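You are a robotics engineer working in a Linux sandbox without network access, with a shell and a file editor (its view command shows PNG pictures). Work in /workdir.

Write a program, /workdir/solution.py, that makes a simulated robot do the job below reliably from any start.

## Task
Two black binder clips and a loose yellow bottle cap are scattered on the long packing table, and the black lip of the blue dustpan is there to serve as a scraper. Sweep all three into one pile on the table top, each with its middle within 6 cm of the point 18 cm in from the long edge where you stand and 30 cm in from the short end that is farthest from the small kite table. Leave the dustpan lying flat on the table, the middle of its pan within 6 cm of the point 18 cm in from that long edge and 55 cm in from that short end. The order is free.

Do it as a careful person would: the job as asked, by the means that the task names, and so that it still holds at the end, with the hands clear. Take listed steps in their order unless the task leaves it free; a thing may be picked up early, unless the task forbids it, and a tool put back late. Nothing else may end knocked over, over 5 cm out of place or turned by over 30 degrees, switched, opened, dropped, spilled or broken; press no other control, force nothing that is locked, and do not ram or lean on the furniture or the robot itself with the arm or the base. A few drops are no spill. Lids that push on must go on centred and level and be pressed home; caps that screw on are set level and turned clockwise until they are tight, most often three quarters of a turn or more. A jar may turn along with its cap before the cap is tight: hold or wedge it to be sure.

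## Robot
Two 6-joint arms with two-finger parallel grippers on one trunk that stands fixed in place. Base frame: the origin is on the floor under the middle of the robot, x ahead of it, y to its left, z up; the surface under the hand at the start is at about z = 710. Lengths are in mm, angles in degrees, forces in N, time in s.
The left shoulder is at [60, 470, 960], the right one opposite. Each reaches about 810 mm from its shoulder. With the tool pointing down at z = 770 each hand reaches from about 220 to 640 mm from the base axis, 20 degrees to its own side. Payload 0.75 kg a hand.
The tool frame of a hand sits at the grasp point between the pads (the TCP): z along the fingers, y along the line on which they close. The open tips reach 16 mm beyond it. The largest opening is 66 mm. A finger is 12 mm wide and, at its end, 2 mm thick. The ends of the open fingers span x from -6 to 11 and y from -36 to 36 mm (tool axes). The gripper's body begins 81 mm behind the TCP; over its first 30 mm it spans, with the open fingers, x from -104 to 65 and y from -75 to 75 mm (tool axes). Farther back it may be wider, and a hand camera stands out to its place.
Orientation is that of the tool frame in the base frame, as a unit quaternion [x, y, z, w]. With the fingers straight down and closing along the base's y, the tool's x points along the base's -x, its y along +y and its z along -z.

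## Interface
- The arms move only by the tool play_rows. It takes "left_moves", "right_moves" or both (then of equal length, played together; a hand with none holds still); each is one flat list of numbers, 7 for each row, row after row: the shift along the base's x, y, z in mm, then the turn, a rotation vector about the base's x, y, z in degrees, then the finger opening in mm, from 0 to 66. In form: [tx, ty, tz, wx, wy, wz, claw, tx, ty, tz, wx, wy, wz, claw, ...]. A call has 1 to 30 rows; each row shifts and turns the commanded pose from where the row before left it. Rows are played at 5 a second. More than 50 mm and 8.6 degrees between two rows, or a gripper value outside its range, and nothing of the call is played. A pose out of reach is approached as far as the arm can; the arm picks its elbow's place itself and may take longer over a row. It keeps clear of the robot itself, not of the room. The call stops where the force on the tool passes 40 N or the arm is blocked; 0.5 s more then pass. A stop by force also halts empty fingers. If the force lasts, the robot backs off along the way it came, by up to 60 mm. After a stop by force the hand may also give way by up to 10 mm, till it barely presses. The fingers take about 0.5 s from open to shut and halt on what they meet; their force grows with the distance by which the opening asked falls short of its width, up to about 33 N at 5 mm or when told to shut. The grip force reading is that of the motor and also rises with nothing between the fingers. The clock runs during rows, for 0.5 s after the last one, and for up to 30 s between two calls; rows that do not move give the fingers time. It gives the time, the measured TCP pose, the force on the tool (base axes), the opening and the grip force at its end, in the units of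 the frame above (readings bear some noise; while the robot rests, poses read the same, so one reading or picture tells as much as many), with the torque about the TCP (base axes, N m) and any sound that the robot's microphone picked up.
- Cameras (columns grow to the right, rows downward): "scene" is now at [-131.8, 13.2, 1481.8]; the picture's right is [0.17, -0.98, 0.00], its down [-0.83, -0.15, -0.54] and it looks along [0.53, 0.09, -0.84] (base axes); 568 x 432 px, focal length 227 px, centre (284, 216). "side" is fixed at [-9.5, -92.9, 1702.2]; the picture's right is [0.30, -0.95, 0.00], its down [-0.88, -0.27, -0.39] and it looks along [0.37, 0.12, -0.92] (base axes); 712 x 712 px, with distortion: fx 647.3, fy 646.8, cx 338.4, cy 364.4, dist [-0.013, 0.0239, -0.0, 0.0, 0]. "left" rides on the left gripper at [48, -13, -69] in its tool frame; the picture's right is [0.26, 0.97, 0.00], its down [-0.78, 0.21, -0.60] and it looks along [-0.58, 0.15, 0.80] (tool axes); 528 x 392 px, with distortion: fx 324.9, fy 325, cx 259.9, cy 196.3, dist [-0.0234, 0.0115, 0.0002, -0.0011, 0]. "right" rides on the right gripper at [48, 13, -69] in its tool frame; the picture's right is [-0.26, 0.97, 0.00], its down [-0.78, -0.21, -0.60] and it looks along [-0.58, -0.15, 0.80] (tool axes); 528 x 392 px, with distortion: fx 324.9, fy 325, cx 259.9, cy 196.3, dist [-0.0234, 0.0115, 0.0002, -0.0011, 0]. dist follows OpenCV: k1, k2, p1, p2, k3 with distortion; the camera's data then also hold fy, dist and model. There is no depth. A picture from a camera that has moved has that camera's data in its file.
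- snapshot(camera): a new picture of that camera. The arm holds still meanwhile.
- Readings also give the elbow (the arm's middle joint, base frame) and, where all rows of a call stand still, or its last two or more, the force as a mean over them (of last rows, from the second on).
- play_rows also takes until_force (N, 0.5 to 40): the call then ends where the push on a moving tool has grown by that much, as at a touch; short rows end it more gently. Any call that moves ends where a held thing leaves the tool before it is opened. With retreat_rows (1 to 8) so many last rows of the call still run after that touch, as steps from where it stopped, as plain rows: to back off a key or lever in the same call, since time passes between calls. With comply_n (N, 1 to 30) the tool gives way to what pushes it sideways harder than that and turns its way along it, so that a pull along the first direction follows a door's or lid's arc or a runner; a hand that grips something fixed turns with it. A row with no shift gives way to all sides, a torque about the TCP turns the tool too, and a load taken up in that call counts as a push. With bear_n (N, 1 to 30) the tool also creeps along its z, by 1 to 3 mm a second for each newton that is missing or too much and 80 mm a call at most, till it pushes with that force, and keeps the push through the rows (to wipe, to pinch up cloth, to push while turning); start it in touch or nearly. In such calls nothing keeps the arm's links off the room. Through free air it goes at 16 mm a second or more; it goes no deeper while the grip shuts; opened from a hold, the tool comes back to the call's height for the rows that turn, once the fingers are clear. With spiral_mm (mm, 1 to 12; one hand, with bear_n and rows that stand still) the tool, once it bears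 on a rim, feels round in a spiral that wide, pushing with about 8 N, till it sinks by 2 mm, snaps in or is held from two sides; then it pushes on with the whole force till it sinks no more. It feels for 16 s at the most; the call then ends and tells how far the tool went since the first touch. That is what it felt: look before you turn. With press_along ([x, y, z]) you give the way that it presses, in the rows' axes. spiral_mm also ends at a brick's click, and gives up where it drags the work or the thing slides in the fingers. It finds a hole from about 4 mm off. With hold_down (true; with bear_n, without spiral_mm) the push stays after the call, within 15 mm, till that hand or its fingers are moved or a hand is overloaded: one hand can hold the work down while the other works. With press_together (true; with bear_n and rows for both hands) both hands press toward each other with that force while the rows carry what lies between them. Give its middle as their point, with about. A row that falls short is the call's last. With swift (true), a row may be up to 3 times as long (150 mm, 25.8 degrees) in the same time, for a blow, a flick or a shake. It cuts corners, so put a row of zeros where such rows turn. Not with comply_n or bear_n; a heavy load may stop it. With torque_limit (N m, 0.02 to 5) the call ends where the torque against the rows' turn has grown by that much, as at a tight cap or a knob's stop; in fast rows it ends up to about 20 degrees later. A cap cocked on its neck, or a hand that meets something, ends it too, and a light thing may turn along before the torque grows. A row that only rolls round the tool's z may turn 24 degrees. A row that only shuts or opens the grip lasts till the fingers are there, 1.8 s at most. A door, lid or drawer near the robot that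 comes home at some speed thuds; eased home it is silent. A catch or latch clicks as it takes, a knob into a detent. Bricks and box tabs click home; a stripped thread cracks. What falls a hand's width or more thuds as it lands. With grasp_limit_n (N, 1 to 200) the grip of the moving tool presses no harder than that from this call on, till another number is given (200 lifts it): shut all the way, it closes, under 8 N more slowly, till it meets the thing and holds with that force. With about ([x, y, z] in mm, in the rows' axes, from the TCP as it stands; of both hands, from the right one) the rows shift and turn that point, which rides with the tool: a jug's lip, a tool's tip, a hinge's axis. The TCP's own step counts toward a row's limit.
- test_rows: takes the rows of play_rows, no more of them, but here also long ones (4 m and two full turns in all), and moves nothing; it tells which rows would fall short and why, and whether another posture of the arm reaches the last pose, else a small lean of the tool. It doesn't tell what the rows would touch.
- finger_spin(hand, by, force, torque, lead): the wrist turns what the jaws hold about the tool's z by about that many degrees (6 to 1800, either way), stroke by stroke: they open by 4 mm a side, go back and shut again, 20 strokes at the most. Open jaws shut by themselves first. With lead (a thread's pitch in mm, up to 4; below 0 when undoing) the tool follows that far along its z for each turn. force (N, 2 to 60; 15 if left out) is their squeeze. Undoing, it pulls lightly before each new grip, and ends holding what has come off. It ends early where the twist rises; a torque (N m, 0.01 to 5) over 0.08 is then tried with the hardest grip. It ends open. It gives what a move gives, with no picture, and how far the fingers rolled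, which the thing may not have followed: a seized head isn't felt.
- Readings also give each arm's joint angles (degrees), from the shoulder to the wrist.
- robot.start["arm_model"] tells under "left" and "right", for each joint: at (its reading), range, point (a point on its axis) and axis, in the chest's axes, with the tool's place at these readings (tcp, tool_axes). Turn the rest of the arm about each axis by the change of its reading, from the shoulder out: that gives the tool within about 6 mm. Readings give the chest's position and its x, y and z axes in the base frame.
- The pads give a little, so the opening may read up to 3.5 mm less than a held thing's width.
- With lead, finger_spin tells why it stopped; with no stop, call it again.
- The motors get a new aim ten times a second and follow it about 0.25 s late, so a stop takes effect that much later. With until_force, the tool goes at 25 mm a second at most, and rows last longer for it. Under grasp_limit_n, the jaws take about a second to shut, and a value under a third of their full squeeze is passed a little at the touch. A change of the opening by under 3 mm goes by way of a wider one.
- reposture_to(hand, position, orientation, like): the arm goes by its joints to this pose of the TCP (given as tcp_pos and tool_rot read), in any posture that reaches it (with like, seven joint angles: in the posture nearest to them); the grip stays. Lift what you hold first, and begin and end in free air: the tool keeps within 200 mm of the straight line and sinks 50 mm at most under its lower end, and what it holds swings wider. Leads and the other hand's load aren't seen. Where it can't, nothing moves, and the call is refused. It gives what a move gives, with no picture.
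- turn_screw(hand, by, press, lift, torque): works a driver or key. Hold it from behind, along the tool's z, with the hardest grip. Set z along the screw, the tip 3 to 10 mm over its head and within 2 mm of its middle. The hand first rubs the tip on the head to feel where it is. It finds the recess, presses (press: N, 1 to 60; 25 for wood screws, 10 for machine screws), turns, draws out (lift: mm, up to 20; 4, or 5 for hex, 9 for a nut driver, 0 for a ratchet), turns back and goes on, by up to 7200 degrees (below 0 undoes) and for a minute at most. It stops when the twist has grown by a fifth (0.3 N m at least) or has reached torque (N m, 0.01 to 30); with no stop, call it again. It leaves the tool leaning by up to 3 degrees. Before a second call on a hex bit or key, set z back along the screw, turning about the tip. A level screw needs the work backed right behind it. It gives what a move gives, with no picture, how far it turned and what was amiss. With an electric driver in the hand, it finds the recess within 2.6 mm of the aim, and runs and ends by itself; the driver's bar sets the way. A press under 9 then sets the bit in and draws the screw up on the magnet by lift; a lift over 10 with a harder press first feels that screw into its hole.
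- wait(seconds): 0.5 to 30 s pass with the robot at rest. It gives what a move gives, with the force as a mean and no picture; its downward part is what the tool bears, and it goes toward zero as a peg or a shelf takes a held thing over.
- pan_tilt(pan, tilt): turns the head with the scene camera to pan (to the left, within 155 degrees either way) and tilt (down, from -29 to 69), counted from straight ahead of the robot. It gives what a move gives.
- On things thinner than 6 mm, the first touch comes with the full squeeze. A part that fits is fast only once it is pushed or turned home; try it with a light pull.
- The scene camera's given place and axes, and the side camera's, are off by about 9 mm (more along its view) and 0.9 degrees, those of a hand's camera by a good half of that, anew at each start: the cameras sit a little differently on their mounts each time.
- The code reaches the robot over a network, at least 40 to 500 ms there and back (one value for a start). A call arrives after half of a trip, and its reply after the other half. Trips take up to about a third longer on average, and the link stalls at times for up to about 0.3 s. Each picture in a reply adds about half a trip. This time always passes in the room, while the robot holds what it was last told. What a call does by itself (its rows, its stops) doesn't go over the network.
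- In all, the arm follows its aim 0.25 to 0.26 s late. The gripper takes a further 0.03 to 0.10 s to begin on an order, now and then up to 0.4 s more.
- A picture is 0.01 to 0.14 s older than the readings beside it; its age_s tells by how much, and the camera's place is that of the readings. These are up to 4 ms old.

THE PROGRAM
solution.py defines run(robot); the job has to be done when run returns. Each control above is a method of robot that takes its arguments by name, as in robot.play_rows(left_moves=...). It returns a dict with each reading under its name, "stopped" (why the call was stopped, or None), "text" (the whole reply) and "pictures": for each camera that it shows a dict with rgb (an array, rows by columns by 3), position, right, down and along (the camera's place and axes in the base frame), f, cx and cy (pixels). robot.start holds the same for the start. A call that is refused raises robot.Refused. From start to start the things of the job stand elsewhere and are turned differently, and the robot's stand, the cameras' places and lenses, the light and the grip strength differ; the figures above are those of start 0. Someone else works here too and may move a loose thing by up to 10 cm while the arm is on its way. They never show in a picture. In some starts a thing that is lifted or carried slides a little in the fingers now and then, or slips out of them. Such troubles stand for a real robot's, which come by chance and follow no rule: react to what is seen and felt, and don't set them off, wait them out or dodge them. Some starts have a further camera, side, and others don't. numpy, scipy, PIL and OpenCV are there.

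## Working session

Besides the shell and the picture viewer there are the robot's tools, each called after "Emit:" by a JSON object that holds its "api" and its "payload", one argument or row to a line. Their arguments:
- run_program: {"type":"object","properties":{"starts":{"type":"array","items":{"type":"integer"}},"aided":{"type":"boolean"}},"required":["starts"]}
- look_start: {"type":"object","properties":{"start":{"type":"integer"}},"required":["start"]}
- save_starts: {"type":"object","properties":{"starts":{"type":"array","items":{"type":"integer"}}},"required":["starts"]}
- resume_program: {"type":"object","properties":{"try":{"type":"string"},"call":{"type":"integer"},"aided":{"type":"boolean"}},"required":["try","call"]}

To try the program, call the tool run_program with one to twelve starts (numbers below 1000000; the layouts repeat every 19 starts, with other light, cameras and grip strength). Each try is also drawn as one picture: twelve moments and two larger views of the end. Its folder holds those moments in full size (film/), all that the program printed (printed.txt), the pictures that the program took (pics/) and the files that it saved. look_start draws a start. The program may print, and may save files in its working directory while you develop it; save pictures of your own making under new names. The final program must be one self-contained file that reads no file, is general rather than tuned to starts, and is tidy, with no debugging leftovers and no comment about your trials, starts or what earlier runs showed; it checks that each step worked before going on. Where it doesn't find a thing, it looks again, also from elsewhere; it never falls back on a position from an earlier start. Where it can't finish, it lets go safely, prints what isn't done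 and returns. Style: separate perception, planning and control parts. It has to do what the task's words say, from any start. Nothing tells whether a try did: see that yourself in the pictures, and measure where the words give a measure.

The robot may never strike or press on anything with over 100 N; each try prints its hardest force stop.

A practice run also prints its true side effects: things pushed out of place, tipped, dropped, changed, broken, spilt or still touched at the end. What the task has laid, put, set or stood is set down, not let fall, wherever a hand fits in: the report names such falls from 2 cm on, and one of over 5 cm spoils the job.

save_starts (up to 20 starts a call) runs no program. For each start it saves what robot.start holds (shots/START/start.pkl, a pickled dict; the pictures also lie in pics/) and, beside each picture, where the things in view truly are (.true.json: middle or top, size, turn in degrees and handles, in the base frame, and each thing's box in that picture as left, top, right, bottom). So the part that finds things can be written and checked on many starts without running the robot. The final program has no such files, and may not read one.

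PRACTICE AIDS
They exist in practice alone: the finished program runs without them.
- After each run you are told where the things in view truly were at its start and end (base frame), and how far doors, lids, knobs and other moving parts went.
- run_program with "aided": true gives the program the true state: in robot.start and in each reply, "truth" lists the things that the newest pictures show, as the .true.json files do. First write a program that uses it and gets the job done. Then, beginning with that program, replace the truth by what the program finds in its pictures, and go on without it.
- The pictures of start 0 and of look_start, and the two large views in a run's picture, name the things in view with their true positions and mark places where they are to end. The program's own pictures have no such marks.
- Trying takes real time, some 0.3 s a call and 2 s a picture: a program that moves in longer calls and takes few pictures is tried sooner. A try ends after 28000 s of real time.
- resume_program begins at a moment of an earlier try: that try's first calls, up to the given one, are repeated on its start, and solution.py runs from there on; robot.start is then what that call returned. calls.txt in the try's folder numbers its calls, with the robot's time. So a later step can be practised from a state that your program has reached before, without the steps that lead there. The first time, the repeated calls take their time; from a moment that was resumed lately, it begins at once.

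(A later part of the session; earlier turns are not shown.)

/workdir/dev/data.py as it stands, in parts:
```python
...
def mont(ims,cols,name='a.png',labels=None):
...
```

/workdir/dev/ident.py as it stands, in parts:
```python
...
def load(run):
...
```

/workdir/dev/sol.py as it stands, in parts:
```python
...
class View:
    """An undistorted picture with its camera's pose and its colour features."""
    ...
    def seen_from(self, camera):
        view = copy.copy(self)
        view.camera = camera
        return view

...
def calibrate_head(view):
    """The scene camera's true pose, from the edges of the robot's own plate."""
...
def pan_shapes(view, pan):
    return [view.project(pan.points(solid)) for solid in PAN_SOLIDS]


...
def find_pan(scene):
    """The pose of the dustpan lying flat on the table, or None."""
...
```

```bash
cd /workdir && cat src/30_control.py
```

```text
# =============================================================================
# Control
# =============================================================================

ROW_LIMIT = (49.0, 8.4)     # mm and degrees for each row
FREE_PACE = (42.0, 7.5)
CARRY_PACE = (28.0, 6.0)
FINE_PACE = (13.0, 3.5)
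ROWS_PER_CALL = 30

# Degrees by which the shoulder and the elbow stay behind their commands; the
# last two grow with the hand's distance from the shoulder, in mm.
FRICTION_LAG = np.array([0.65, 0.5])
FRICTION_LAG_PER_MM = np.array([0.0012, 0.0])
SAG_PER_MM = np.array([0.0031, 0.0])


class Setback(Exception):
    """A step did not work, and the job has to take it up anew."""


class GiveUp(Exception):
    """The job cannot go on."""


class Rig:
    """The robot, with its latest readings and its calibrated scene camera."""

    def __init__(self, robot):
        self.robot = robot
        self.readings = robot.start
        self.head_camera = None
        self.arms = {hand: Arm(self, hand) for hand in HANDS}

    def play(self, hand, rows):
        for first in range(0, len(rows), ROWS_PER_CALL):
            moves = np.ravel(rows[first:first + ROWS_PER_CALL]).tolist()
            try:
                self.readings = self.robot.play_rows(**{f"{hand}_moves": moves})
            except self.robot.Refused as refusal:
                raise Setback(f"a move of the {hand} arm was refused: {refusal}") from refusal
            if self.readings["stopped"]:
                raise Setback(f"the {hand} arm stopped: {self.readings['stopped']}")

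    def view(self, camera):
        return View(self.robot.snapshot(camera=camera)["pictures"][camera])

    def turn_head(self, pan):
        self.readings = self.robot.pan_tilt(pan=pan, tilt=66)
        self.head_camera = None

    def scene(self):
        view = self.view("scene")
        if self.head_camera is None:
            self.head_camera = calibrate_head(view)
        return view.seen_from(self.head_camera)


class Arm:
    """Moves one hand to true poses.

    The commands lead the soft joints by their usual lag, and each move starts
    from the measured pose, which takes up the rest. The readings' own error,
    once a camera has shown it, is kept in axes that turn with the arm.
    """

    def __init__(self, rig, hand):
        self.rig, self.hand = rig, hand
        self.opening = OPEN
        self.shift_error, self.turn_error = np.zeros(3), np.zeros(3)
        self.drive = np.zeros(2)    # the way that shoulder and elbow last ran, from -1 to 1
        self.finger_mask = View(rig.readings["pictures"][hand]).black
        self.parked = False

    def reading(self):
        readings = self.rig.readings
        return Pose(np.array(readings[f"{self.hand}_tcp_pos"], float),
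                    Rotation.from_quat(readings[f"{self.hand}_tool_rot"]).as_matrix())

    def axes_at(self, tool):
        return turn("z", bearing(tool.pos - SHOULDER[self.hand]))

    def with_error(self, tool, sign):
        axes = sign * self.axes_at(tool)
        return tool.nudged(axes @ self.shift_error, axes @ self.turn_error, tool.pos)

    @property
    def tool(self):
        return self.with_error(self.reading(), 1)

    def is_truly_at(self, tool):
        reading, axes = self.reading(), self.axes_at(tool)
        self.shift_error = (tool.pos - reading.pos) @ axes
        self.turn_error = to_rotvec(tool.rot @ reading.rot.T) @ axes

    def holds_handle(self):
        return self.opening == 0 and 14 < self.rig.readings[f"{self.hand}_opening"] < 32

    def command_for(self, tool):
        arm = posture(self.hand, tool)
        reach = length((tool.pos - SHOULDER[self.hand])[:2])
        lag = SAG_PER_MM * reach + self.drive * (FRICTION_LAG + FRICTION_LAG_PER_MM * reach)
        axis = at_height(heading(arm.swing - 90), 0.0)
        return tool.nudged(0, lag[1] * axis, arm.elbow).nudged(0, lag[0] * axis, SHOULDER[self.hand])

    def rows_for(self, last, tool):
        before, old, new = self.command_for(last), posture(self.hand, last), posture(self.hand, tool)
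        run = np.array([new.rise - old.rise, new.stretch - old.stretch])
        self.drive = np.clip(self.drive + run / 0.2, -1, 1)
        after = self.command_for(tool)
        step = np.array([after.pos - before.pos, to_rotvec(after.rot @ before.rot.T)])
        count = int(np.max(length(step) / ROW_LIMIT)) + 1
        return [np.append(step / count, self.opening)] * count

    def move(self, waypoints, pace):
        rows, last = [], self.reading()
        for waypoint in waypoints:
            for tool in between(self.hand, last, self.with_error(waypoint, -1), *pace):
                rows += self.rows_for(last, tool)
                last = tool
        self.parked = False
        try:
            self.rig.play(self.hand, rows)
        except Setback:
            self.drive = np.array([-1.0, 0.0])      # a stop leaves the command with no lead
            raise
        if self.opening == 0 and not self.holds_handle():
            raise Setback("the dustpan left the fingers")

    def settle(self, tool, within=4.0, tries=2):
        for _ in range(tries):
            off = length(tool.pos - self.tool.pos), 3 * length(to_rotvec(tool.rot @ self.tool.rot.T))
            if max(off) > within:
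                self.move([tool], FINE_PACE)

    def grip(self, opening):
        self.opening = opening
        self.rig.play(self.hand, [[0.0] * 6 + [opening]] * 3)

    def park(self):
        if not self.parked:
            self.move([raised(self.tool, lack(self.tool.pos[2], TABLE_Z + 140)), PARKED[self.hand]],
                      FREE_PACE)
            self.parked = True

    def view(self):
        """A picture from the open hand. What is black in all of them is its fingers."""
        view = self.rig.view(self.hand)
        self.finger_mask = self.finger_mask & view.black
        return view
```

```bash
cd /workdir && cat src/40_job.py; cat dev/wrap.py dev/build.sh; ls runs | tail -30
```

```text
# =============================================================================
# The job
# =============================================================================

MAX_STEPS = 50
MAX_STROKES_IN_HOLD = 5
LEEWAY = 3.0    # a second look at a thing that has not moved may differ by this much


def merged(known, seen):
    """Sightings from one more view added to those from the views before."""
    known = list(known)
    earlier = list(known)
    for thing in seen:
        twins = [t for t in earlier if t.kind == thing.kind and length(t.xy - thing.xy) < 30]
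        if twins:
            earlier = [t for t in earlier if t is not twins[0]]
        elif sum(t.kind == thing.kind for t in known) < LITTER.count(thing.kind):
            known.append(thing)
    return known


class Job:
    def __init__(self, robot):
        self.rig = Rig(robot)
        self.world = None
        self.pan = None             # where the pan was last seen lying
        self.holder = None          # the arm that has the pan
        self.hinge = HANGING
        self.next_hand = "right"
        self.handed_over = False
        self.just_surprised = False
        self.missed_with_pan_up = False
        self.strokes = []
        self.strokes_in_hold = 0
        self.expected = []          # where the things should be after the last stroke

    # ------------------------------------------------------------ looking ---

    def hand_views(self):
        """Views from the free hands: from where they are parked, then from elsewhere."""
        free = [arm for arm in self.rig.arms.values() if arm is not self.holder]
        for arm in free:
            arm.park()
            yield arm.view()
        for number, arm in itertools.product(range(2), free):
            pose = LOOKOUTS[arm.hand][number]
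            if self.holder is None or hands_gap(pose, self.holder.tool) > 20:
                arm.move([pose], FREE_PACE)
                view = arm.view()
                arm.park()
                yield view

    def survey(self):
        """Find the table's corner and what lies on the table."""
        for pan in (0, 12, -12):
            self.rig.turn_head(pan)
            scene = self.rig.scene()
            table, self.pan = find_short_end(scene), find_pan(scene)
            if table is not None and self.pan is not None:
                break
        else:
            raise GiveUp("the table's end or the dustpan was not found")
        litter = find_litter(scene, table)
        for view in self.hand_views():
            found = register(view, table, litter, edge_known=False)
            if found:
                view, table = found
                litter = merged(litter, find_litter(view, table))
                self.world = World(table, find_clutter(scene, table, litter, self.pan), litter)
                return
        raise GiveUp("the table's long edge was not found")

    def search(self, scene, known=()):
        """Look for the litter, from as many places as it takes."""
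        table = self.world.table
        litter = merged(find_litter(scene, table), known)
        views = self.hand_views()
        while len(litter) < len(LITTER) and (view := next(views, None)):
            found = register(view, table, litter, edge_known=True)
            if found:
                litter = merged(litter, find_litter(found[0], table))
        return litter

    def look_with_free_hands(self):
        self.park_both()
        if self.world is None:
            self.survey()
        scene = self.rig.scene()
        self.pan = find_pan(scene)
        self.world.litter = self.search(scene)
        self.expected = [thing.xy for thing in self.world.litter]
        if self.pan is None:
            raise Setback("the dustpan is not seen lying on the table")

    def look_past_pan(self):
        """Find the litter while the pan is held, moving it out of the way as needed."""
        arm, places, litter = self.holder, self.expected, []
        scene = self.rig.scene()
        self.check_hold(scene)
        for _ in range(2):
            if way := plan_stand_aside(self.world, arm.hand, arm.tool, self.hinge, scene.camera.pos, places):
                arm.move(way, CARRY_PACE)
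                scene = self.rig.scene()
                self.check_hold(scene)
            litter = self.search(scene, litter)
            if len(litter) == len(LITTER):
                break
            places = [thing.xy for thing in self.world.litter] + [self.held_pan().pos[:2]]
        self.world.litter = litter
        self.missed_with_pan_up = not self.world.all_found()
        self.expected = [thing.xy for thing in litter]

    def held_pan(self):
        return pan_held_by(self.holder.tool, self.hinge)

    def check_hold(self, scene):
        """See how the pan hangs now, since it may have slid in the fingers."""
        error = held_pan_error(scene, self.held_pan())
        if error is not None:
            shift, rotvec, swing = error
            tool = self.holder.tool
            self.holder.is_truly_at(tool.nudged(shift, rotvec, tool.pos))
            self.hinge += swing

    def confirm_before_landing(self):
        """With the pan in the air, check the hold and that no thing has left its place."""
        scene = self.rig.scene()
        self.check_hold(scene)
        moved = any(all(length(seen.xy - thing.xy) > 26 for thing in self.world.litter)
                    for seen in find_litter(scene, self.world.table))
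        self.just_surprised = moved and not self.just_surprised
        if self.just_surprised:
            raise Setback("a thing is not where it was seen")

    def confirm_pan_stayed(self):
        pan = find_pan(self.rig.scene())
        if pan is not None and length(pan.point(GRIP) - self.pan.point(GRIP)) > 15:
            raise Setback("the dustpan is not where it was seen")

    # ------------------------------------------------------------- acting ---

    def pick_up(self, arm, rest):
        stages = [tool for tool, _ in rest.stages(HANGING)]
        grasp = stages[0]
        arm.move([raised(grasp, ABOVE_GRIP + 50), raised(grasp, ABOVE_GRIP)], FREE_PACE)
        arm.settle(raised(grasp, ABOVE_GRIP), within=12.0)
        self.confirm_pan_stayed()
        view = calibrate_hand(arm.view(), arm.reading(), arm.finger_mask)
        tool = tool_over_pan(view, arm.reading(), self.pan)
        if tool is None:
            raise Setback("the dustpan is not under the hand")
        arm.is_truly_at(tool)
        arm.move([raised(grasp, 45), raised(grasp, 25)], FINE_PACE)
        arm.move([grasp], FINE_PACE)
        arm.settle(grasp, within=3.0)
        self.confirm_pan_stayed()
        self.holder, self.hinge, self.strokes_in_hold = arm, HANGING, 0
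        arm.grip(0.0)
        if not arm.holds_handle():
            raise Setback("the fingers missed the handle")
        arm.move(stages[1:3], FINE_PACE)
        arm.move(stages[3:], FINE_PACE)

    def carry(self, tool):
        arm = self.holder
        way = plan_carry(arm.hand, arm.tool, tool, self.hinge)
        if way is None:
            raise Setback("there is no clear way for the dustpan")
        arm.move(way, CARRY_PACE)

    def sweep(self, stroke):
        self.strokes.append(stroke)
        self.strokes_in_hold += 1
        self.carry(stroke.stages(self.hinge)[0][0])
        self.confirm_before_landing()
        self.expected = [stroke.outcome(thing) for thing in self.world.litter]
        stages = [tool for tool, _ in stroke.stages(self.hinge)]
        self.hinge -= 2 * PRESS
        for part in (stages[1:2], stages[2:4], stages[4:5], stages[5:6], stages[6:7], stages[7:]):
            self.holder.move(part, FINE_PACE)

    def lay_down(self, rest):
        self.carry(rest.stages(self.hinge)[-1][0])
        self.confirm_before_landing()
        self.next_hand, self.handed_over = OTHER[self.holder.hand], True
        self.lower(rest)
        self.let_go()

    def lower(self, rest):
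        stages = [tool for tool, _ in rest.stages(self.hinge)][::-1]
        for part in (stages[1:3], stages[3:5], [raised(stages[5], -3)]):
            self.holder.move(part, FINE_PACE)

    def let_go(self):
        arm = self.holder
        arm.grip(OPEN)
        self.holder = None
        arm.is_truly_at(arm.reading())
        arm.move([raised(arm.tool, lack(arm.tool.pos[2], TABLE_Z + GRIP[2] + ABOVE_GRIP))], CARRY_PACE)

    def lift_clear(self):
        """Get the lip off the table again after a move that was cut short."""
        pan, tool = self.held_pan(), self.holder.tool
        if pan.pos[2] < TABLE_Z + CLEARANCE / 2:
            outward = lack(pan.points(PAN_POINTS)[:, 0].min(), PLATE_FRONT + PLATE_GAP)
            shift = [outward, 0.0, TABLE_Z + 2 * CLEARANCE - pan.pos[2]]
            self.holder.move([Pose(tool.pos + shift, tool.rot)], FINE_PACE)

    def park_both(self):
        for arm in self.rig.arms.values():
            arm.park()

    # ----------------------------------------------------------- deciding ---

    def best_stroke(self, hand, hinge=HANGING):
        """A hand's next stroke. Once the pan has changed hands, it does so less readily."""
        return choose_stroke(self.world, hand, hinge, self.strokes, 120 if self.handed_over else 30)

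    def sweeper(self, first):
        """The hand that has a stroke to make with a fresh grip, or None."""
        return next((hand for hand in (first, OTHER[first]) if self.best_stroke(hand)), None)

    def step_with_pan(self):
        """Make one stroke, or lay the pan down: at its goal, or to be taken again."""
        self.lift_clear()
        self.look_past_pan()
        world, hand, hinge = self.world, self.holder.hand, self.hinge
        grip_is_good = self.strokes_in_hold < MAX_STROKES_IN_HOLD and -8 < hinge < WIDEST_HINGE + 8
        if grip_is_good and (stroke := self.best_stroke(hand, hinge)):
            self.sweep(stroke)
        elif rest := (plan_lay_down(world, hand, hinge, self.sweeper(OTHER[hand]))
                      or plan_lay_down(world, hand, hinge, OTHER[hand])):
            self.lay_down(rest)
        elif stroke := choose_stroke(world, hand, hinge, self.strokes, np.inf):
            self.sweep(stroke)
        else:
            raise GiveUp("no stroke is left and there is no room for the dustpan")

    def step_without_pan(self):
        """Look at everything and pick the pan up. Returns False if it is no longer needed."""
        self.look_with_free_hands()
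        sweeper = self.sweeper(self.next_hand) if self.world.strays(LEEWAY) else None
        may_cover_a_thing = not self.world.all_found() and not self.missed_with_pan_up
        if sweeper is None and self.world.pan_in_place(self.pan) and not may_cover_a_thing:
            return False
        first = sweeper or self.next_hand
        for hand in (first, OTHER[first]):
            if rest := plan_pick_up(self.world, hand, self.pan):
                self.pick_up(self.rig.arms[hand], rest)
                return True
        raise GiveUp("the dustpan's handle is out of reach")

    def work(self):
        for _ in range(MAX_STEPS):
            try:
                if self.holder is not None and not self.holder.holds_handle():
                    self.let_go()
                if self.holder is not None:
                    self.step_with_pan()
                elif not self.step_without_pan():
                    return
            except Setback as setback:
                print(f"Trying again: {setback}")
        raise GiveUp("too many attempts were needed")

    def leave_safely(self):
        """Put the pan down if it is still held, and take the hands away."""
        if self.holder is not None and self.holder.holds_handle():
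            self.lift_clear()
            world, hand, pan = self.world, self.holder.hand, self.held_pan()
            rest = plan_lay_down(world, hand, self.hinge) or plan_lay_down(world, hand, self.hinge, hand)
            way = rest and plan_carry(hand, self.holder.tool, rest.stages(self.hinge)[-1][0], self.hinge)
            self.holder.move(way or [], CARRY_PACE)
            self.lower(rest if way else Rest(pan.pos[:2], pan.yaw, 8.0, 0.0))
        if self.holder is not None:
            self.let_go()
        self.park_both()
        if self.world is not None:
            self.look_with_free_hands()

    def not_done(self):
        """What the last look showed to be left, in words."""
        if self.world is None:
            return ["nothing has been swept, and the dustpan has not been moved"]
        left = [f"a {thing.kind} is not in the pile" for thing in self.world.strays(LEEWAY)]
        if not self.world.all_found():
            left.append("not all three things were found")
        if self.holder is not None or self.pan is None or not self.world.pan_in_place(self.pan):
            left.append("the dustpan does not lie at its place")
        return left


def run(robot):
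    job = Job(robot)
    try:
        job.work()
    except GiveUp as reason:
        print(f"Stopping, as {reason}.")
        for _ in range(3):
            try:
                job.leave_safely()
                break
            except Setback as setback:
                print(f"While stopping, {setback}.")
    if left := job.not_done():
        print(f"Not done: {'; '.join(left)}.")
    else:
        print("The clips and the cap are in the pile, and the dustpan lies at its place.")


# ---- development logger ----
import pickle, time, traceback
def _dev():
    global run
    np.set_printoptions(suppress=True, linewidth=200)
    st = dict(T={}, clock=0, n=0, job=None, log=[], depth=0)
    def P(*a):
        with open('dbg.txt', 'a') as f: print('%3d %5.1f' % (st['n'], st['clock']), *a, file=f)
    def I(v): return '(' + ','.join('%d' % round(x) for x in np.ravel(v)) + ')'
    def F(v): return '(' + ','.join('%.1f' % x for x in np.ravel(v)) + ')'
    def truepan():
        t = st['T'].get('dustpan')
        if not t: return None
        t = t[0]; c = np.array(t['centre']); hd = np.array(t['handles'][0])
        B = np.array([[a, b, d] for a in (-171.5, 171.5) for b in (-122.5, 122.5) for d in (-32, 32)])
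        Rm = lambda v: turn('z', v[0]) @ turn('y', v[1]) @ turn('x', v[2])
        def f(v):
            R = Rm(v); z = (B @ R.T)[:, 2]
            return np.r_[R @ [-118.5, 0, 17] + c - hd, (np.degrees(np.arccos(np.clip(R[2, 2], -1, 1))) - t['tilt']) * 1.4, np.ptp(z) - np.diff(t['foot_top_z']), wrap(v[0] - t['yaw']) * 1.4]
        v = min([least_squares(f, [t['yaw'], t['tilt'], s], max_nfev=15) for s in (-3, 3)], key=lambda r: r.cost).x
        return Pose(c + Rm(v) @ [171.5, 0, -32], Rm(v))
    def objs(): return ' '.join(n[0] + I(t['centre'][:2]) + ('^%d' % t['tilt'] if t.get('tilt', 0) > 8 else '') + ('z%d' % t['centre'][2] if abs(t['centre'][2] - 718) > 4 else '') for n in ('lid', 'binder clip') for t in st['T'].get(n, []))
    class Proxy:
        def __init__(s, r): s.r = r; s.start = r.start; s.Refused = r.Refused
        def __getattr__(s, name):
            def call(**kw):
                l = getattr(s.r, name)(**kw); st['n'] += 1; st['clock'] = l.get('clock', st['clock'])
                if l.get('truth'):
                    T = {}
                    for t in l['truth']: T.setdefault(t['name'], []).append(t)
                    st['T'].update(T)
                j = st['job']
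                st['log'].append((name, kw, l, None if j is None or j.holder is None else (j.holder.hand, j.hinge, j.held_pan().pos, j.held_pan().rot)))
                if name == 'play_rows':
                    h = list(kw)[0].split('_')[0]; pan = truepan(); a = j.rig.arms[h]; j.rig.readings = l
                    if j.holder is a or l['stopped']:
                        out = ['   ', h[0], len(kw[h + '_moves']) // 7, 'tcp' + I(l[h + '_tcp_pos']), 'op%.0f' % l[h + '_opening'], 'F%d' % length(l[h + '_force'])]
                        if pan is not None:
                            rel = pan.rot.T @ a.tool.rot @ TOOL_DOWN
                            out += ['lip' + I(pan.pos[:2]), 'z' + I(pan.points(np.array([[0, 122, 0], [0, -122, 0]]))[:, 2] - 710), 'y%d p%d' % (pan.yaw, -np.degrees(np.arcsin(pan.rot[2, 0]))), 'rel' + I(to_rotvec(rel)), 'g' + I((a.reading().pos - pan.pos) @ pan.rot)]
                            o = objs()
                            if o != st.get('o'): out.append(o); st['o'] = o
                        P(*out, *(['STOP', l['stopped']] if l['stopped'] else []))
                    for w in ('reach', 'short', 'thud', 'clear of', 'sound'):
                        if w in l['text']: P('    TEXT', l['text'][max(0, l['text'].index(w) - 80):l['text'].index(w) + 120].replace('\n', ' | ')); break
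                return l
            return call
    def hook(owner, name, before=None, after=None):
        f = owner[name] if isinstance(owner, dict) else getattr(owner, name)
        def g(*a, **k):
            if before: P(before(*a, **k))
            r = f(*a, **k)
            if after: P(after(r, *a, **k))
            return r
        owner.__setitem__(name, g) if isinstance(owner, dict) else setattr(owner, name, g)
    G = globals()
    import builtins
    def pr(*a, **k):
        builtins.print(*a, **k)
        if not k: P('PRINT', *a)
    G['print'] = pr
    hook(Job, 'sweep', lambda j, s: 'SWEEP %s %s %s->%s yaw %d pitch %d skew %d score %d exp %s' % (j.holder.hand, 'drag' if s.drawn else 'push', I(s.start), I(s.lip_at(s.travel)), wrap(s.front + 180 * s.drawn), s.pitch, round(s.front - s.course), s.score, ' '.join(I(s.outcome(t)) for t in j.world.litter)))
    hook(Job, 'lay_down', lambda j, r, *a, **k: 'LAY %s lip %s yaw %d lean %d slide %s' % (j.holder.hand, I(r.lip), r.yaw, r.lean, I(r.slide)))
    hook(Job, 'pick_up', lambda j, a, r: 'PICK %s lean %d slide %d pan lip %s yaw %.1f' % (a.hand, r.lean, r.slide, I(j.pan.pos[:2]), j.pan.yaw) + (' true %s %.1f' % (I(truepan().pos[:2]), truepan().yaw) if truepan() else ''))
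    hook(Job, 'survey', after=lambda r, j: 'TABLE pile %s yaw %.2f' % (F(j.world.pile), j.world.table.yaw))
    hook(Job, 'search', after=lambda r, j, *a, **k: 'SEEN ' + ' '.join('%s%s:%d' % (t.kind, I(t.xy), length(t.xy - j.world.pile)) for t in r))
    hook(G, 'held_pan_error', after=lambda r, *a: '  hold ' + ('None' if r is None else '%s %s hinge %.1f' % (F(r[0]), F(r[1]), st['job'].hinge + r[2])))
    hook(G, 'tool_over_pan', after=lambda r, v, t, p: '  over ' + ('None' if r is None else '%s %s' % (F(r.pos - t.pos), F(to_rotvec(r.rot @ t.rot.T)))))
    init = Job.__init__
    def init2(j, r): init(j, r); st['job'] = j
    Job.__init__ = init2
    run0 = run
    def run(robot):
        try: run0(Proxy(robot))
        except Exception: P(traceback.format_exc()); raise
        finally:
            j = st['job']
            P('END', objs(), *(['pan middle', I(j.pan.point(PAN_MIDDLE)[:2] - j.world.pan_goal)] if j and j.pan and j.world else []))
            pickle.dump([('start', {}, robot.start, None)] + st['log'], open('log.pkl', 'wb'))
_dev()
#!/bin/bash
# build.sh [dev]: join the parts; with "dev", add the logging wrapper
cd /workdir; cat src/[0-9]*.py > dev/sol.py; cp dev/sol.py solution.py
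[ "$1" = dev ] && cat dev/wrap.py >> solution.py
exit 0
009_start95
009_start96
009_start97
009_start98
009_start99
010_start105
010_start106
010_start107
010_start108
010_start109
010_start110
010_start111
010_start112
010_start113
011_start0
011_start2
012_start0
012_start17
012_start2
012_start7
013_start1
013_start10
013_start12
013_start16
013_start17
013_start3
013_start4
013_start6
013_start8
013_start9
```

```bash
cd /workdir && for s in 1 3 16 12; do echo "== $s"; grep -v '^ *[0-9]* *[0-9.]*     [lr] ' runs/013_start$s/dbg.txt | grep -v hold | head -42 | cut -c1-170; tail -1 runs/013_start$s/dbg.txt; done
```

```text
== 1
  5   9.1 TABLE pile (357.4,39.1) yaw 0.13
  7   9.1 SEEN cap(272,-71):139 clip(459,-87):162 clip(244,63):116
  7   9.1 PICK right lean 8 slide 0 pan lip (409,-488) yaw -88.3 true (411,-493) -88.0
 10  19.1   over (1.6,1.7,-0.1) (-2.1,1.2,2.7)
 13  23.4 PRINT Trying again: the dustpan is not where it was seen
 17  31.9 SEEN cap(272,-70):138 clip(459,-87):162 clip(244,64):115
 17  31.9 PICK right lean 8 slide 0 pan lip (409,-488) yaw -88.3 true (411,-493) -88.0
 20  40.4   over (0.7,1.5,0.1) (-2.0,1.1,2.9)
 23  44.7 PRINT Trying again: the dustpan is not where it was seen
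 27  53.2 SEEN cap(272,-71):139 clip(459,-88):162 clip(244,64):115
 27  53.2 PICK right lean 8 slide 0 pan lip (409,-488) yaw -88.3 true (411,-493) -88.0
 30  61.4   over (0.0,1.6,-0.2) (-2.0,0.9,2.9)
 33  65.7 PRINT Trying again: the dustpan is not where it was seen
 37  74.2 SEEN cap(272,-71):139 clip(459,-87):162 clip(244,64):115
 37  74.2 PICK right lean 8 slide 0 pan lip (409,-488) yaw -88.3 true (411,-493) -88.0
 40  82.3   over (1.4,1.7,0.3) (-2.0,1.1,2.8)
 43  86.5 PRINT Trying again: the dustpan is not where it was seen
 47  94.9 SEEN cap(272,-71):139 clip(459,-87):162 clip(244,63):115
 47  94.9 PICK right lean 8 slide 0 pan lip (409,-488) yaw -88.3 true (411,-493) -88.0
 50 103.3   over (1.2,1.5,0.7) (-1.9,1.1,2.8)
 53 107.5 PRINT Trying again: the dustpan is not where it was seen
 57 115.9 SEEN cap(272,-71):139 clip(459,-87):162 clip(244,63):115
 57 115.9 PICK right lean 8 slide 0 pan lip (409,-488) yaw -88.3 true (411,-493) -88.0
 60 124.0   over (1.4,1.8,0.3) (-2.0,1.1,2.8)
 63 128.2 PRINT Trying again: the dustpan is not where it was seen
 67 136.7 SEEN cap(272,-71):139 clip(459,-87):162 clip(244,64):116
 67 136.7 PICK right lean 8 slide 0 pan lip (409,-488) yaw -88.3 true (411,-493) -88.0
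 70 144.8   over (0.7,1.7,0.6) (-2.0,1.1,2.8)
 73 148.9 PRINT Trying again: the dustpan is not where it was seen
 77 157.4 SEEN cap(272,-71):139 clip(459,-87):162 clip(244,64):115
 77 157.4 PICK right lean 8 slide 0 pan lip (409,-488) yaw -88.3 true (411,-493) -88.0
 80 165.6   over (1.2,1.7,0.5) (-2.0,1.2,2.8)
 83 169.9 PRINT Trying again: the dustpan is not where it was seen
 86 177.5 SEEN cap(272,-71):139 clip(459,-87):162 clip(244,64):115
 86 177.5 PICK right lean 8 slide 0 pan lip (409,-488) yaw -88.3 true (411,-493) -88.0
 89 185.8   over (1.0,1.5,0.5) (-2.0,1.1,2.8)
 92 190.4 PRINT Trying again: the dustpan is not where it was seen
 96 198.9 SEEN cap(272,-70):139 clip(459,-88):162 clip(244,64):115
 96 198.9 PICK right lean 8 slide 0 pan lip (409,-488) yaw -88.3 true (411,-493) -88.0
 99 207.2   over (0.7,1.2,0.2) (-1.9,1.1,2.8)
102 211.4 PRINT Trying again: the dustpan is not where it was seen
106 219.9 SEEN cap(272,-71):139 clip(459,-87):162 clip(244,63):115
504 1050.8 END l(270,-70) b(241,77) b(473,-76) pan middle (47,-159)
== 3
  5   9.3 TABLE pile (401.9,138.5) yaw 0.15
  6   9.3 SEEN cap(321,30):135 clip(443,349):214 clip(536,-79):255
  6   9.3 PICK right lean 8 slide 0 pan lip (345,-403) yaw -86.0 true (345,-407) -86.1
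  9  19.1   over (7.9,1.9,-0.4) (-4.3,-1.0,2.4)
 16  31.3 SEEN cap(321,30):135 clip(536,-79):255 clip(443,349):214
 16  31.3 SWEEP right push (487,-165)->(371,89) yaw 114 pitch 31 skew 0 score 78 exp (301,74) (437,137) (443,349)
 26  54.4 SEEN cap(303,70):120 clip(443,349):214 clip(447,130):46
 26  54.4 LAY right lip (537,-170) yaw -30 lean 8 slide (0)
 35  77.2 SEEN cap(303,69):120 clip(447,130):45 clip(443,349):214
 35  77.2 PICK left lean 24 slide 0 pan lip (534,-166) yaw -29.7 true (538,-167) -29.6
 37  82.4 PRINT Trying again: the dustpan is not where it was seen
 39  86.8 SEEN cap(303,69):120 clip(443,349):214 clip(447,129):45
 39  86.8 PICK left lean 24 slide 0 pan lip (534,-166) yaw -29.7 true (538,-167) -29.6
 41  91.9 PRINT Trying again: the dustpan is not where it was seen
 43  96.5 SEEN cap(304,69):120 clip(447,129):45 clip(443,349):214
 43  96.5 PICK left lean 24 slide 0 pan lip (534,-166) yaw -29.7 true (538,-167) -29.6
 45 101.7 PRINT Trying again: the dustpan is not where it was seen
 47 106.1 SEEN cap(303,69):120 clip(447,129):45 clip(443,349):214
 47 106.1 PICK left lean 24 slide 0 pan lip (534,-166) yaw -29.7 true (538,-167) -29.6
 50 111.2   over (1.6,6.7,-1.3) (1.8,0.6,0.9)
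 53 115.9 PRINT Trying again: the dustpan is not where it was seen
 55 120.8 SEEN cap(303,70):120 clip(447,129):45 clip(443,349):214
 55 120.8 PICK left lean 24 slide 0 pan lip (534,-166) yaw -29.7 true (538,-167) -29.6
 57 126.0 PRINT Trying again: the dustpan is not where it was seen
 59 130.5 SEEN cap(304,69):120 clip(447,129):45 clip(443,349):214
 59 130.5 PICK left lean 24 slide 0 pan lip (534,-166) yaw -29.7 true (538,-167) -29.6
 61 135.7 PRINT Trying again: the dustpan is not where it was seen
 63 140.2 SEEN cap(303,69):120 clip(447,129):45 clip(443,349):214
 63 140.2 PICK left lean 24 slide 0 pan lip (534,-166) yaw -29.7 true (538,-167) -29.6
 65 145.4 PRINT Trying again: the dustpan is not where it was seen
 67 149.8 SEEN cap(303,69):120 clip(447,129):45 clip(443,349):214
 67 149.8 PICK left lean 24 slide 0 pan lip (534,-166) yaw -29.7 true (538,-167) -29.6
 69 155.0 PRINT Trying again: the dustpan is not where it was seen
 71 159.4 SEEN cap(304,70):120 clip(447,129):45 clip(443,349):214
 71 159.4 PICK left lean 24 slide 0 pan lip (534,-166) yaw -29.7 true (538,-167) -29.6
 74 164.6   over (1.5,7.0,-1.5) (1.8,0.6,0.8)
 79 171.3 PRINT Trying again: the dustpan is not where it was seen
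 81 176.5 SEEN cap(304,69):120 clip(446,129):45 clip(443,349):214
 81 176.5 PICK left lean 24 slide 0 pan lip (534,-166) yaw -29.7 true (538,-167) -29.6
 84 181.8   over (1.4,6.6,-1.2) (1.8,0.6,0.9)
 89 188.4 PRINT Trying again: the dustpan is not where it was seen
 91 193.3 SEEN cap(303,70):120 clip(447,129):45 clip(443,349):214
334 682.3 END l(384,126) b(410,149) b(436,123) pan middle (2,3)
== 16
  5   8.9 TABLE pile (353.3,89.6) yaw 0.42
  6   8.9 SEEN cap(272,-21):137 clip(508,101):154 clip(259,324):252
  6   8.9 PICK right lean 8 slide 35 pan lip (311,-222) yaw 89.5 true (310,-223) 89.7
  9  13.8   over (-1.8,1.8,-1.3) (0.4,0.5,-4.3)
 16  25.2 SEEN cap(272,-20):136 clip(508,101):154 clip(259,325):253
 16  25.2 LAY right lip (355,-278) yaw -90 lean 8 slide (0)
 25  49.0 SEEN cap(272,-21):137 clip(508,101):154 clip(259,324):253
 25  49.0 PICK left lean 24 slide 0 pan lip (357,-270) yaw -90.6 true (354,-273) -91.0
 28  53.6   over (2.5,6.8,-1.1) (-0.3,0.3,-0.1)
 37  66.2 SEEN cap(271,-21):137 clip(508,100):154 clip(259,324):252
 37  66.2 SWEEP left drag (580,106)->(400,93) yaw 4 pitch 39 skew 0 score 146 exp (271,-21) (369,91) (259,324)
 48  81.4 SEEN cap(272,-21):137 clip(366,89):13 clip(386,96):33
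 48  81.4 SWEEP left drag (267,-86)->(347,22) yaw -126 pitch 31 skew 0 score 137 exp (340,72) (366,89) (386,96)
 50  86.9 PRINT Trying again: a thing is not where it was seen
 53  90.3 SEEN cap(272,-21):137 clip(382,92):29 clip(259,324):252
 53  90.3 SWEEP left drag (289,411)->(393,152) yaw 111 pitch 47 skew 0 score 137 exp (272,-21) (382,92) (347,104)
 64 111.2 SEEN cap(272,-21):137 clip(354,118):28 clip(383,85):30
 64 111.2 SWEEP left drag (225,-22)->(316,74) yaw -154 pitch 47 skew -21 score 110 exp (352,64) (354,118) (383,85)
 76 135.1 SEEN cap(370,39):53 clip(389,85):36 clip(356,123):33
 76 135.1 SWEEP left drag (446,45)->(398,79) yaw -46 pitch 47 skew -11 score 155 exp (340,60) (376,95) (356,123)
 87 150.5 SEEN cap(351,56):33 clip(373,92):19 clip(346,132):42
 87 150.5 LAY left lip (446,-199) yaw -60 lean 8 slide (0)
 97 166.4 SEEN clip(374,92):21 clip(346,132):42 cap(348,49):40
 97 166.4 PICK right lean 0 slide 0 pan lip (456,-196) yaw -59.8 true (460,-197) -59.1
100 173.2   over (-0.6,1.5,-1.4) (-0.5,-0.5,-4.4)
103 176.8 PRINT Trying again: the dustpan is not where it was seen
106 183.5 SEEN clip(346,132):42 cap(349,49):41 clip(379,91):26
106 183.5 PICK right lean 0 slide 0 pan lip (456,-196) yaw -59.8 true (460,-197) -59.1
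109 190.3   over (-0.3,1.2,-0.5) (-0.3,-0.1,-4.5)
112 194.0 PRINT Trying again: the dustpan is not where it was seen
115 200.6 SEEN clip(346,132):43 cap(349,49):40 clip(379,91):26
115 200.6 PICK right lean 0 slide 0 pan lip (456,-196) yaw -59.8 true (460,-197) -59.1
118 207.4   over (0.8,0.4,-1.3) (-0.3,0.5,-4.6)
121 211.0 PRINT Trying again: the dustpan is not where it was seen
124 217.7 SEEN clip(346,132):43 cap(349,49):40 clip(380,91):26
124 217.7 PICK right lean 0 slide 0 pan lip (456,-196) yaw -59.8 true (460,-197) -59.1
127 224.5   over (-0.3,1.2,-0.4) (-0.3,-0.2,-4.4)
130 228.2 PRINT Trying again: the dustpan is not where it was seen
133 234.9 SEEN clip(346,132):43 cap(349,49):40 clip(379,91):26
133 234.9 PICK right lean 0 slide 0 pan lip (456,-196) yaw -59.8 true (460,-197) -59.1
136 241.7   over (0.0,1.1,-0.7) (-0.3,-0.1,-4.5)
139 245.4 PRINT Trying again: the dustpan is not where it was seen
470 874.0 END l(349,57) b(350,119) b(364,88) pan middle (41,67)
== 12
  5   9.3 TABLE pile (400.2,138.7) yaw 0.14
  6   9.3 SEEN cap(322,28):135 clip(407,273):134 clip(531,-75):250
  6   9.3 PICK right lean 8 slide 35 pan lip (314,-215) yaw 90.0 true (312,-214) 90.6
  8  14.6 PRINT Trying again: the dustpan is not where it was seen
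 10  17.7 SEEN cap(322,28):135 clip(407,273):134 clip(531,-75):250
 10  17.7 PICK right lean 8 slide 0 pan lip (362,-251) yaw 86.9 true (362,-250) 87.1
 13  21.4   over (-2.5,0.9,-1.3) (-1.2,1.5,3.8)
 20  34.1 SEEN cap(322,28):135 clip(407,273):134 clip(531,-75):250
 20  34.1 SWEEP right push (493,-166)->(349,70) yaw 121 pitch 39 skew 0 score 173 exp (302,60) (407,273) (409,125)
 29  49.9 SEEN cap(303,63):123 clip(407,273):134 clip(414,124):20
 29  49.9 LAY right lip (535,-170) yaw -30 lean 8 slide (0)
 38  72.3 SEEN cap(303,63):123 clip(407,273):134 clip(414,124):20
 38  72.3 PICK left lean 24 slide 0 pan lip (533,-164) yaw -29.7 true (538,-162) -29.3
 41  77.3   over (-3.5,0.3,-2.4) (-0.7,0.4,3.1)
 44  81.8 PRINT Trying again: the dustpan is not where it was seen
 46  86.6 SEEN cap(303,63):122 clip(407,273):134 clip(414,124):20
 46  86.6 PICK left lean 24 slide 0 pan lip (533,-164) yaw -29.6 true (538,-162) -29.3
 49  91.5   over (-3.4,0.8,-2.2) (-0.9,0.5,2.8)
 53  97.1 PRINT Trying again: the dustpan is not where it was seen
 55 101.9 SEEN cap(303,63):123 clip(414,124):20 clip(407,273):134
 55 101.9 PICK left lean 24 slide 0 pan lip (533,-164) yaw -29.6 true (538,-162) -29.3
 58 106.8   over (-3.4,0.0,-2.1) (-0.7,0.4,3.0)
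 61 111.2 PRINT Trying again: the dustpan is not where it was seen
 63 116.2 SEEN cap(303,63):122 clip(407,273):134 clip(414,124):20
 63 116.2 PICK left lean 24 slide 0 pan lip (533,-164) yaw -29.7 true (538,-162) -29.3
 66 121.0   over (-3.3,0.3,-1.9) (-0.8,0.5,2.9)
 73 132.2 SEEN cap(303,63):122 clip(414,124):20 clip(407,274):135
 73 132.2 SWEEP left drag (264,33)->(359,106) yaw -142 pitch 39 skew 0 score 156 exp (383,125) (414,124) (407,274)
 84 151.7 SEEN cap(387,129):16 clip(415,123):21 clip(407,274):135
 84 151.7 SWEEP left drag (351,350)->(343,189) yaw 87 pitch 39 skew 0 score 144 exp (387,129) (415,123) (401,155)
 95 172.8 SEEN cap(386,129):16 clip(411,181):43 clip(413,133):13
 95 172.8 SWEEP left push (439,232)->(406,172) yaw -119 pitch 47 skew 0 score 95 exp (386,129) (398,159) (413,133)
105 191.1 SEEN cap(387,129):16 clip(415,121):23 clip(406,154):16
105 191.1 LAY left lip (460,-213) yaw -60 lean 16 slide (0)
114 208.7 SEEN cap(387,129):15 clip(415,120):24 clip(405,152):14
114 208.7 PRINT The clips and the cap are in the pile, and the dustpan lies at its place.
114 208.7 END l(382,131) b(390,163) b(430,129) pan middle (6,2)
114 208.7 END l(382,131) b(390,163) b(430,129) pan middle (6,2)
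```

```bash
cd /workdir && cat dev/data.py dev/ed.py dev/tp.py dev/sim.py dev/ends.py; ls runs/013_start1 runs/013_start1/pics | head -40
```

```text
import pickle,glob,numpy as np,cv2
XE=[220,170,220,220,170,220,220,170,220,220,170,220,220,220,220,270,170,120,220]
YE=[440,340,340,440,390,440,540,390,390,390,390,390,440,440,340,490,390,440,440]
def survey():
    out={}
    for d in sorted(glob.glob('/workdir/runs/009_*')+glob.glob('/workdir/runs/010_*'),key=lambda d:int(d.split('start')[1])):
        s=int(d.split('start')[1]); L=pickle.load(open(d+'/log.pkl','rb')); D={}; last=None
        for tag,l in L:
            if tag.startswith('snap_'):
                c=tag.split('_')[1]; D[tag[5:]]=dict(l['pictures'][c],truth=l.get('truth'),reading=last)
            else: last=l
        D['start']=L[0][1]; D['xe']=XE[s%19]; D['ye']=YE[s%19]; out[s]=D
    return out
def mont(ims,cols,name='a.png',labels=None):
    h=max(i.shape[0] for i in ims); w=max(i.shape[1] for i in ims); o=[]
    for k,i in enumerate(ims):
        c=np.zeros((h+2,w+2,3),np.uint8); c[:i.shape[0],:i.shape[1]]=i if i.ndim==3 else i[...,None]
        if labels is not None: cv2.putText(c,str(labels[k]),(3,14),0,.5,(0,255,0),1)
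        o.append(c)
    while len(o)%cols: o.append(o[0]*0)
    cv2.imwrite('/workdir/pics/'+name,np.vstack([np.hstack(o[i:i+cols]) for i in range(0,len(o),cols)])[...,::-1])
def edit(p,*pairs):
    p='/workdir/'+p; s=open(p).read()
    for a,b in zip(pairs[::2],pairs[1::2]):
        assert s.count(a)==1,(s.count(a),a)
        s=s.replace(a,b)
    open(p,'w').write(s)
from sol import *
from data import *
import time
np.set_printoptions(suppress=True,precision=1,linewidth=200)
S=survey(); ims=[]
def tool(l,h): return Pose(np.array(l[h+'_tcp_pos']),Rotation.from_quat(l[h+'_tool_rot']).as_matrix())
for k,D in S.items():
    t0=time.time(); v=View(D['scene_ahead']); v=v.seen_from(calibrate_head(v)); tb=find_short_end(v); L=find_litter(v,tb); t1=time.time()
    T=D['scene_ahead']['truth']; tr=[np.array(t['centre'][:2]) for t in T if t['name'] in('lid','binder clip')]
    pan=find_pan(v); tp=[t for t in T if t['name']=='dustpan'][0]; t2=time.time()
    out=[]
    for n in('left_park','right_peek'):
        r=register(View(D[n]),tb,L,False)
        out.append(None if r is None else ((r[1].place(180,300)-[D['xe']+180,D['ye']-300]).round(),[s.kind[1]+'%d'%min(length(s.xy-t) for t in tr) for s in find_litter(*r)]))
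    t3=time.time()
    tl=tool(D['right_pre']['reading'],'right'); pv=View(D['right_pre']); tt=tool_over_pan(calibrate_hand(pv,tl,pv.black&View(D['start']['pictures']['right']).black),tl,pan); t4=time.time()
    print(k,'%.1f'%tb.yaw,[s.kind[1]+'%d'%min(length(s.xy-t) for t in tr) for s in L],*out,'pan',pan.point([-171.5,0,0])[:2]-tp['centre'][:2],'%.1f'%wrap(pan.yaw-tp['yaw']),'tool',*([tt.pos-tl.pos,to_rotvec(tt.rot@tl.rot.T)] if tt else []))
    c=find_clutter(v,Table(np.array([D['xe'],D['ye']]),0),L,pan)
    o=np.dstack([v.top_view(D['scene_ahead']['rgb'][...,i]) for i in range(3)]).astype(np.uint8); o[c^ndimage.binary_erosion(c)]=(0,255,0); ims.append(o[::-1,::-1][:330,30:600])
print(np.diff([t0,t1,t2,t3,t4])*1000)
mont(ims[:12],3,labels=list(S))
from sol import *
from data import *
import time,sys,pickle,os
np.set_printoptions(suppress=True,precision=0,linewidth=200)
if not os.path.exists('worlds.pkl'):
    W=[]
    for k,D in survey().items():
        v=View(D['scene_ahead']); v=v.seen_from(calibrate_head(v)); T={(t['name'],tuple(t.get('centre',[]))):t for n in D if isinstance(D[n],dict) and n!='start' for t in D[n]['truth']}.values()
        tb=(np.array([D['xe'],D['ye']],float),0.); L=[('cap' if t['name']=='lid' else 'clip',np.array(t['centre'][:2]),1) for t in T if t['name'] in('lid','binder clip')]
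        pan=find_pan(v); W.append((tb,find_clutter(v,Table(*tb),find_litter(v,Table(*tb)),pan),L,pan.pos[:2],pan.yaw))
    pickle.dump(W,open('worlds.pkl','wb'))
W=pickle.load(open('worlds.pkl','rb')); eye=np.array([-142,0,1471.])
DR=[]
def sim(w,pan):
    out=[]; hand='right'; hold=False; n=0; done=[]
    for it in range(25):
        if not hold:
            if not w.strays() and w.pan_in_place(pan): return out,True
            r=plan_pick_up(w,hand,pan)
            if r is None: hand=OTHER[hand]; r=plan_pick_up(w,hand,pan)
            if r is None: return out+['NOPICK %s %d'%(pan.point([-171,0,0])[:2],pan.yaw)],False
            out.append('%s(l%d s%d)'%(hand[0].upper(),r.lean,r.slide)); tool=r.stages(40)[-1][0]; hold=True; n+=1; continue
        pl=[t.xy for t in w.litter]; way=plan_stand_aside(w,hand,tool,40,eye,pl)
        if way: tool=way[-1]; out.append('v%d'%hiding(hand,tool,pan_held_by(tool,40),eye,pl))
        s=choose_stroke(w,hand,40,done,30 if n==1 else 150); r=None
        if s is None:
            r=None if w.strays() else plan_lay_down(w,hand,40)
            if r is None: r=plan_lay_down(w,hand,40,OTHER[hand])
            if r is None: s=choose_stroke(w,hand,40,done,1e9); out.append('forced')
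            if r is None and s is None: return out+['STUCK'],False
        way=plan_carry(hand,tool,s.stages(40)[0][0] if s else r.stages(40)[-1][0],40)
        if way is None: out.append('NOWAY')
        elif len(way)>1: out.append('hub')
        if s:
            tool=s.stages(40)[-1][0]; E=[s.outcome(t) for t in w.litter]; DR.append((hand,s))
            mv=''.join(str(i) for i,(t,e) in enumerate(zip(w.litter,E)) if length(t.xy-e)>1)
            for t,e in zip(w.litter,E): t.xy=e
            out.append('%s%s:%d%s/p%d/sc%d/T%d'%('drag' if s.drawn else 'push',mv,wrap(s.course),'k%d'%round(s.front-s.course) if abs(s.front-s.course)>1 else '',s.pitch,s.score,-table_score(w,s[None])[0]))
        else:
            pan=pan_pose(r.lip,r.yaw); out.append('lay%s y%d l%d s%d'%(pan.point(PAN_MIDDLE)[:2]-w.pan_goal,r.yaw,r.lean,r.slide)); hold=False; hand=OTHER[hand]
    return out,False
if __name__=='__main__':
  ims=[]
  for k,(tb,c,L,lip,yaw) in enumerate(W):
    t=time.time(); out,ok=sim(World(Table(*tb),c,[Sighting(*l) for l in sorted(L,key=lambda l:(l[0],-l[1][1]))]),pan_pose(lip,yaw)); print(k,ok,'%.1fs'%(time.time()-t),' '.join(out))
    im=np.full(c.shape+(3,),255,np.uint8); im[Table(*tb).inset(MAP_XY)>0]=(230,200,150); im[c>0]=(170,170,220); im[MAP_XY[...,0]<169]//=2
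    px=lambda p:np.round((np.array(p)-MAP_ORIGIN)/2).astype(np.int32)[...,::-1]
    for l in L: cv2.circle(im,px(l[1]).tolist(),7,(0,0,0),-1)
    cv2.circle(im,px(Table(*tb).place(180,300)).tolist(),30,(0,150,0))
    for h,s in DR:
        e=s.landing_points(np.array([-121.5,121.5])); d=s.lip_at(s.travel)-s.start; col=(255,0,0) if h=='right' else (0,0,255)
        cv2.polylines(im,[px([e[0],e[1],e[1]+d,e[0]+d]).copy()],True,col); cv2.polylines(im,[px(e).copy()],False,col,2)
    DR.clear(); ims.append(im[::-1,::-1][90:,50:490])
  mont(ims,4,labels=range(19))
# first and last scene picture of runs, as top views
from sol import *
from data import mont
import pickle,sys,glob
ims=[];lab=[]
for d in sorted(sum([glob.glob('/workdir/runs/'+a) for a in sys.argv[1:]],[])):
    L=pickle.load(open(d+'/log.pkl','rb')); S=[l['pictures']['scene'] for n,kw,l,h in L if n=='snapshot' and kw['camera']=='scene']
    cam=calibrate_head(View(S[0]))
    for p in (S[0],S[-1]):
        v=View(p).seen_from(cam); o=np.dstack([v.top_view(p['rgb'][...,i]) for i in range(3)]); w=v.top_view(v.warmth)
        o=np.clip(o*200/np.percentile(o[100:300,300:500,0],70),0,255); o[...,2]+=np.clip((0.95-w)*200,0,50); ims.append(np.clip(o,0,255).astype(np.uint8)[::-1,::-1][40:320,60:510]); lab.append(d.split('/')[-1])
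mont(ims,4,labels=lab)
runs/013_start1:
calls.txt
dbg.txt
film
film.png
log.pkl
pics
printed.txt
solution.py

runs/013_start1/pics:
000_left.json
000_left.png
000_right.json
000_right.png
000_scene.json
000_scene.png
000_side.json
000_side.png
005_scene.json
005_scene.png
006_left.json
006_left.png
007_scene.json
007_scene.png
008_left.json
008_left.png
011_scene.json
011_scene.png
012_right.json
012_right.png
015_scene.json
015_scene.png
019_scene.json
019_scene.png
020_left.json
020_left.png
023_scene.json
023_scene.png
024_right.json
```

```bash
cd /workdir/dev && cat > t1.py <<'E'
from sol import *
from data import mont
import pickle
ims=[];lab=[]
for s,ref,ns in ((1,6,(13,)),(3,35,(37,53)),(16,96,(103,)),(12,6,(8,)),(12,38,(44,))):
    L=pickle.load(open(f'../runs/013_start{s}/log.pkl','rb'))
    sc=[i for i,(n,kw,l,h) in enumerate(L) if n=='snapshot' and kw['camera']=='scene']
    cam=calibrate_head(View(L[sc[0]][2]['pictures']['scene']))
    V=lambda i:View(L[i][2]['pictures']['scene']).seen_from(cam)
    ref=max(i for i in sc if i<=ref); p0=find_pan(V(ref))
    for n in ns:
        v=V(n); p=find_pan(v); im=cv2.resize(np.array(L[n][2]['pictures']['scene']['rgb']),None,fx=2,fy=2)
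        for pp,c in((p0,(0,255,0)),(p,(255,0,0))):
            for sh in pan_shapes(v,pp): cv2.polylines(im,[cv2.convexHull((sh*2+.5).astype(np.int32))],True,c)
        ims.append(im[150:600,400:1000]); lab.append((s,n))
mont(ims,3,labels=lab)
E
python t1.py
```

```text
(no output)
```

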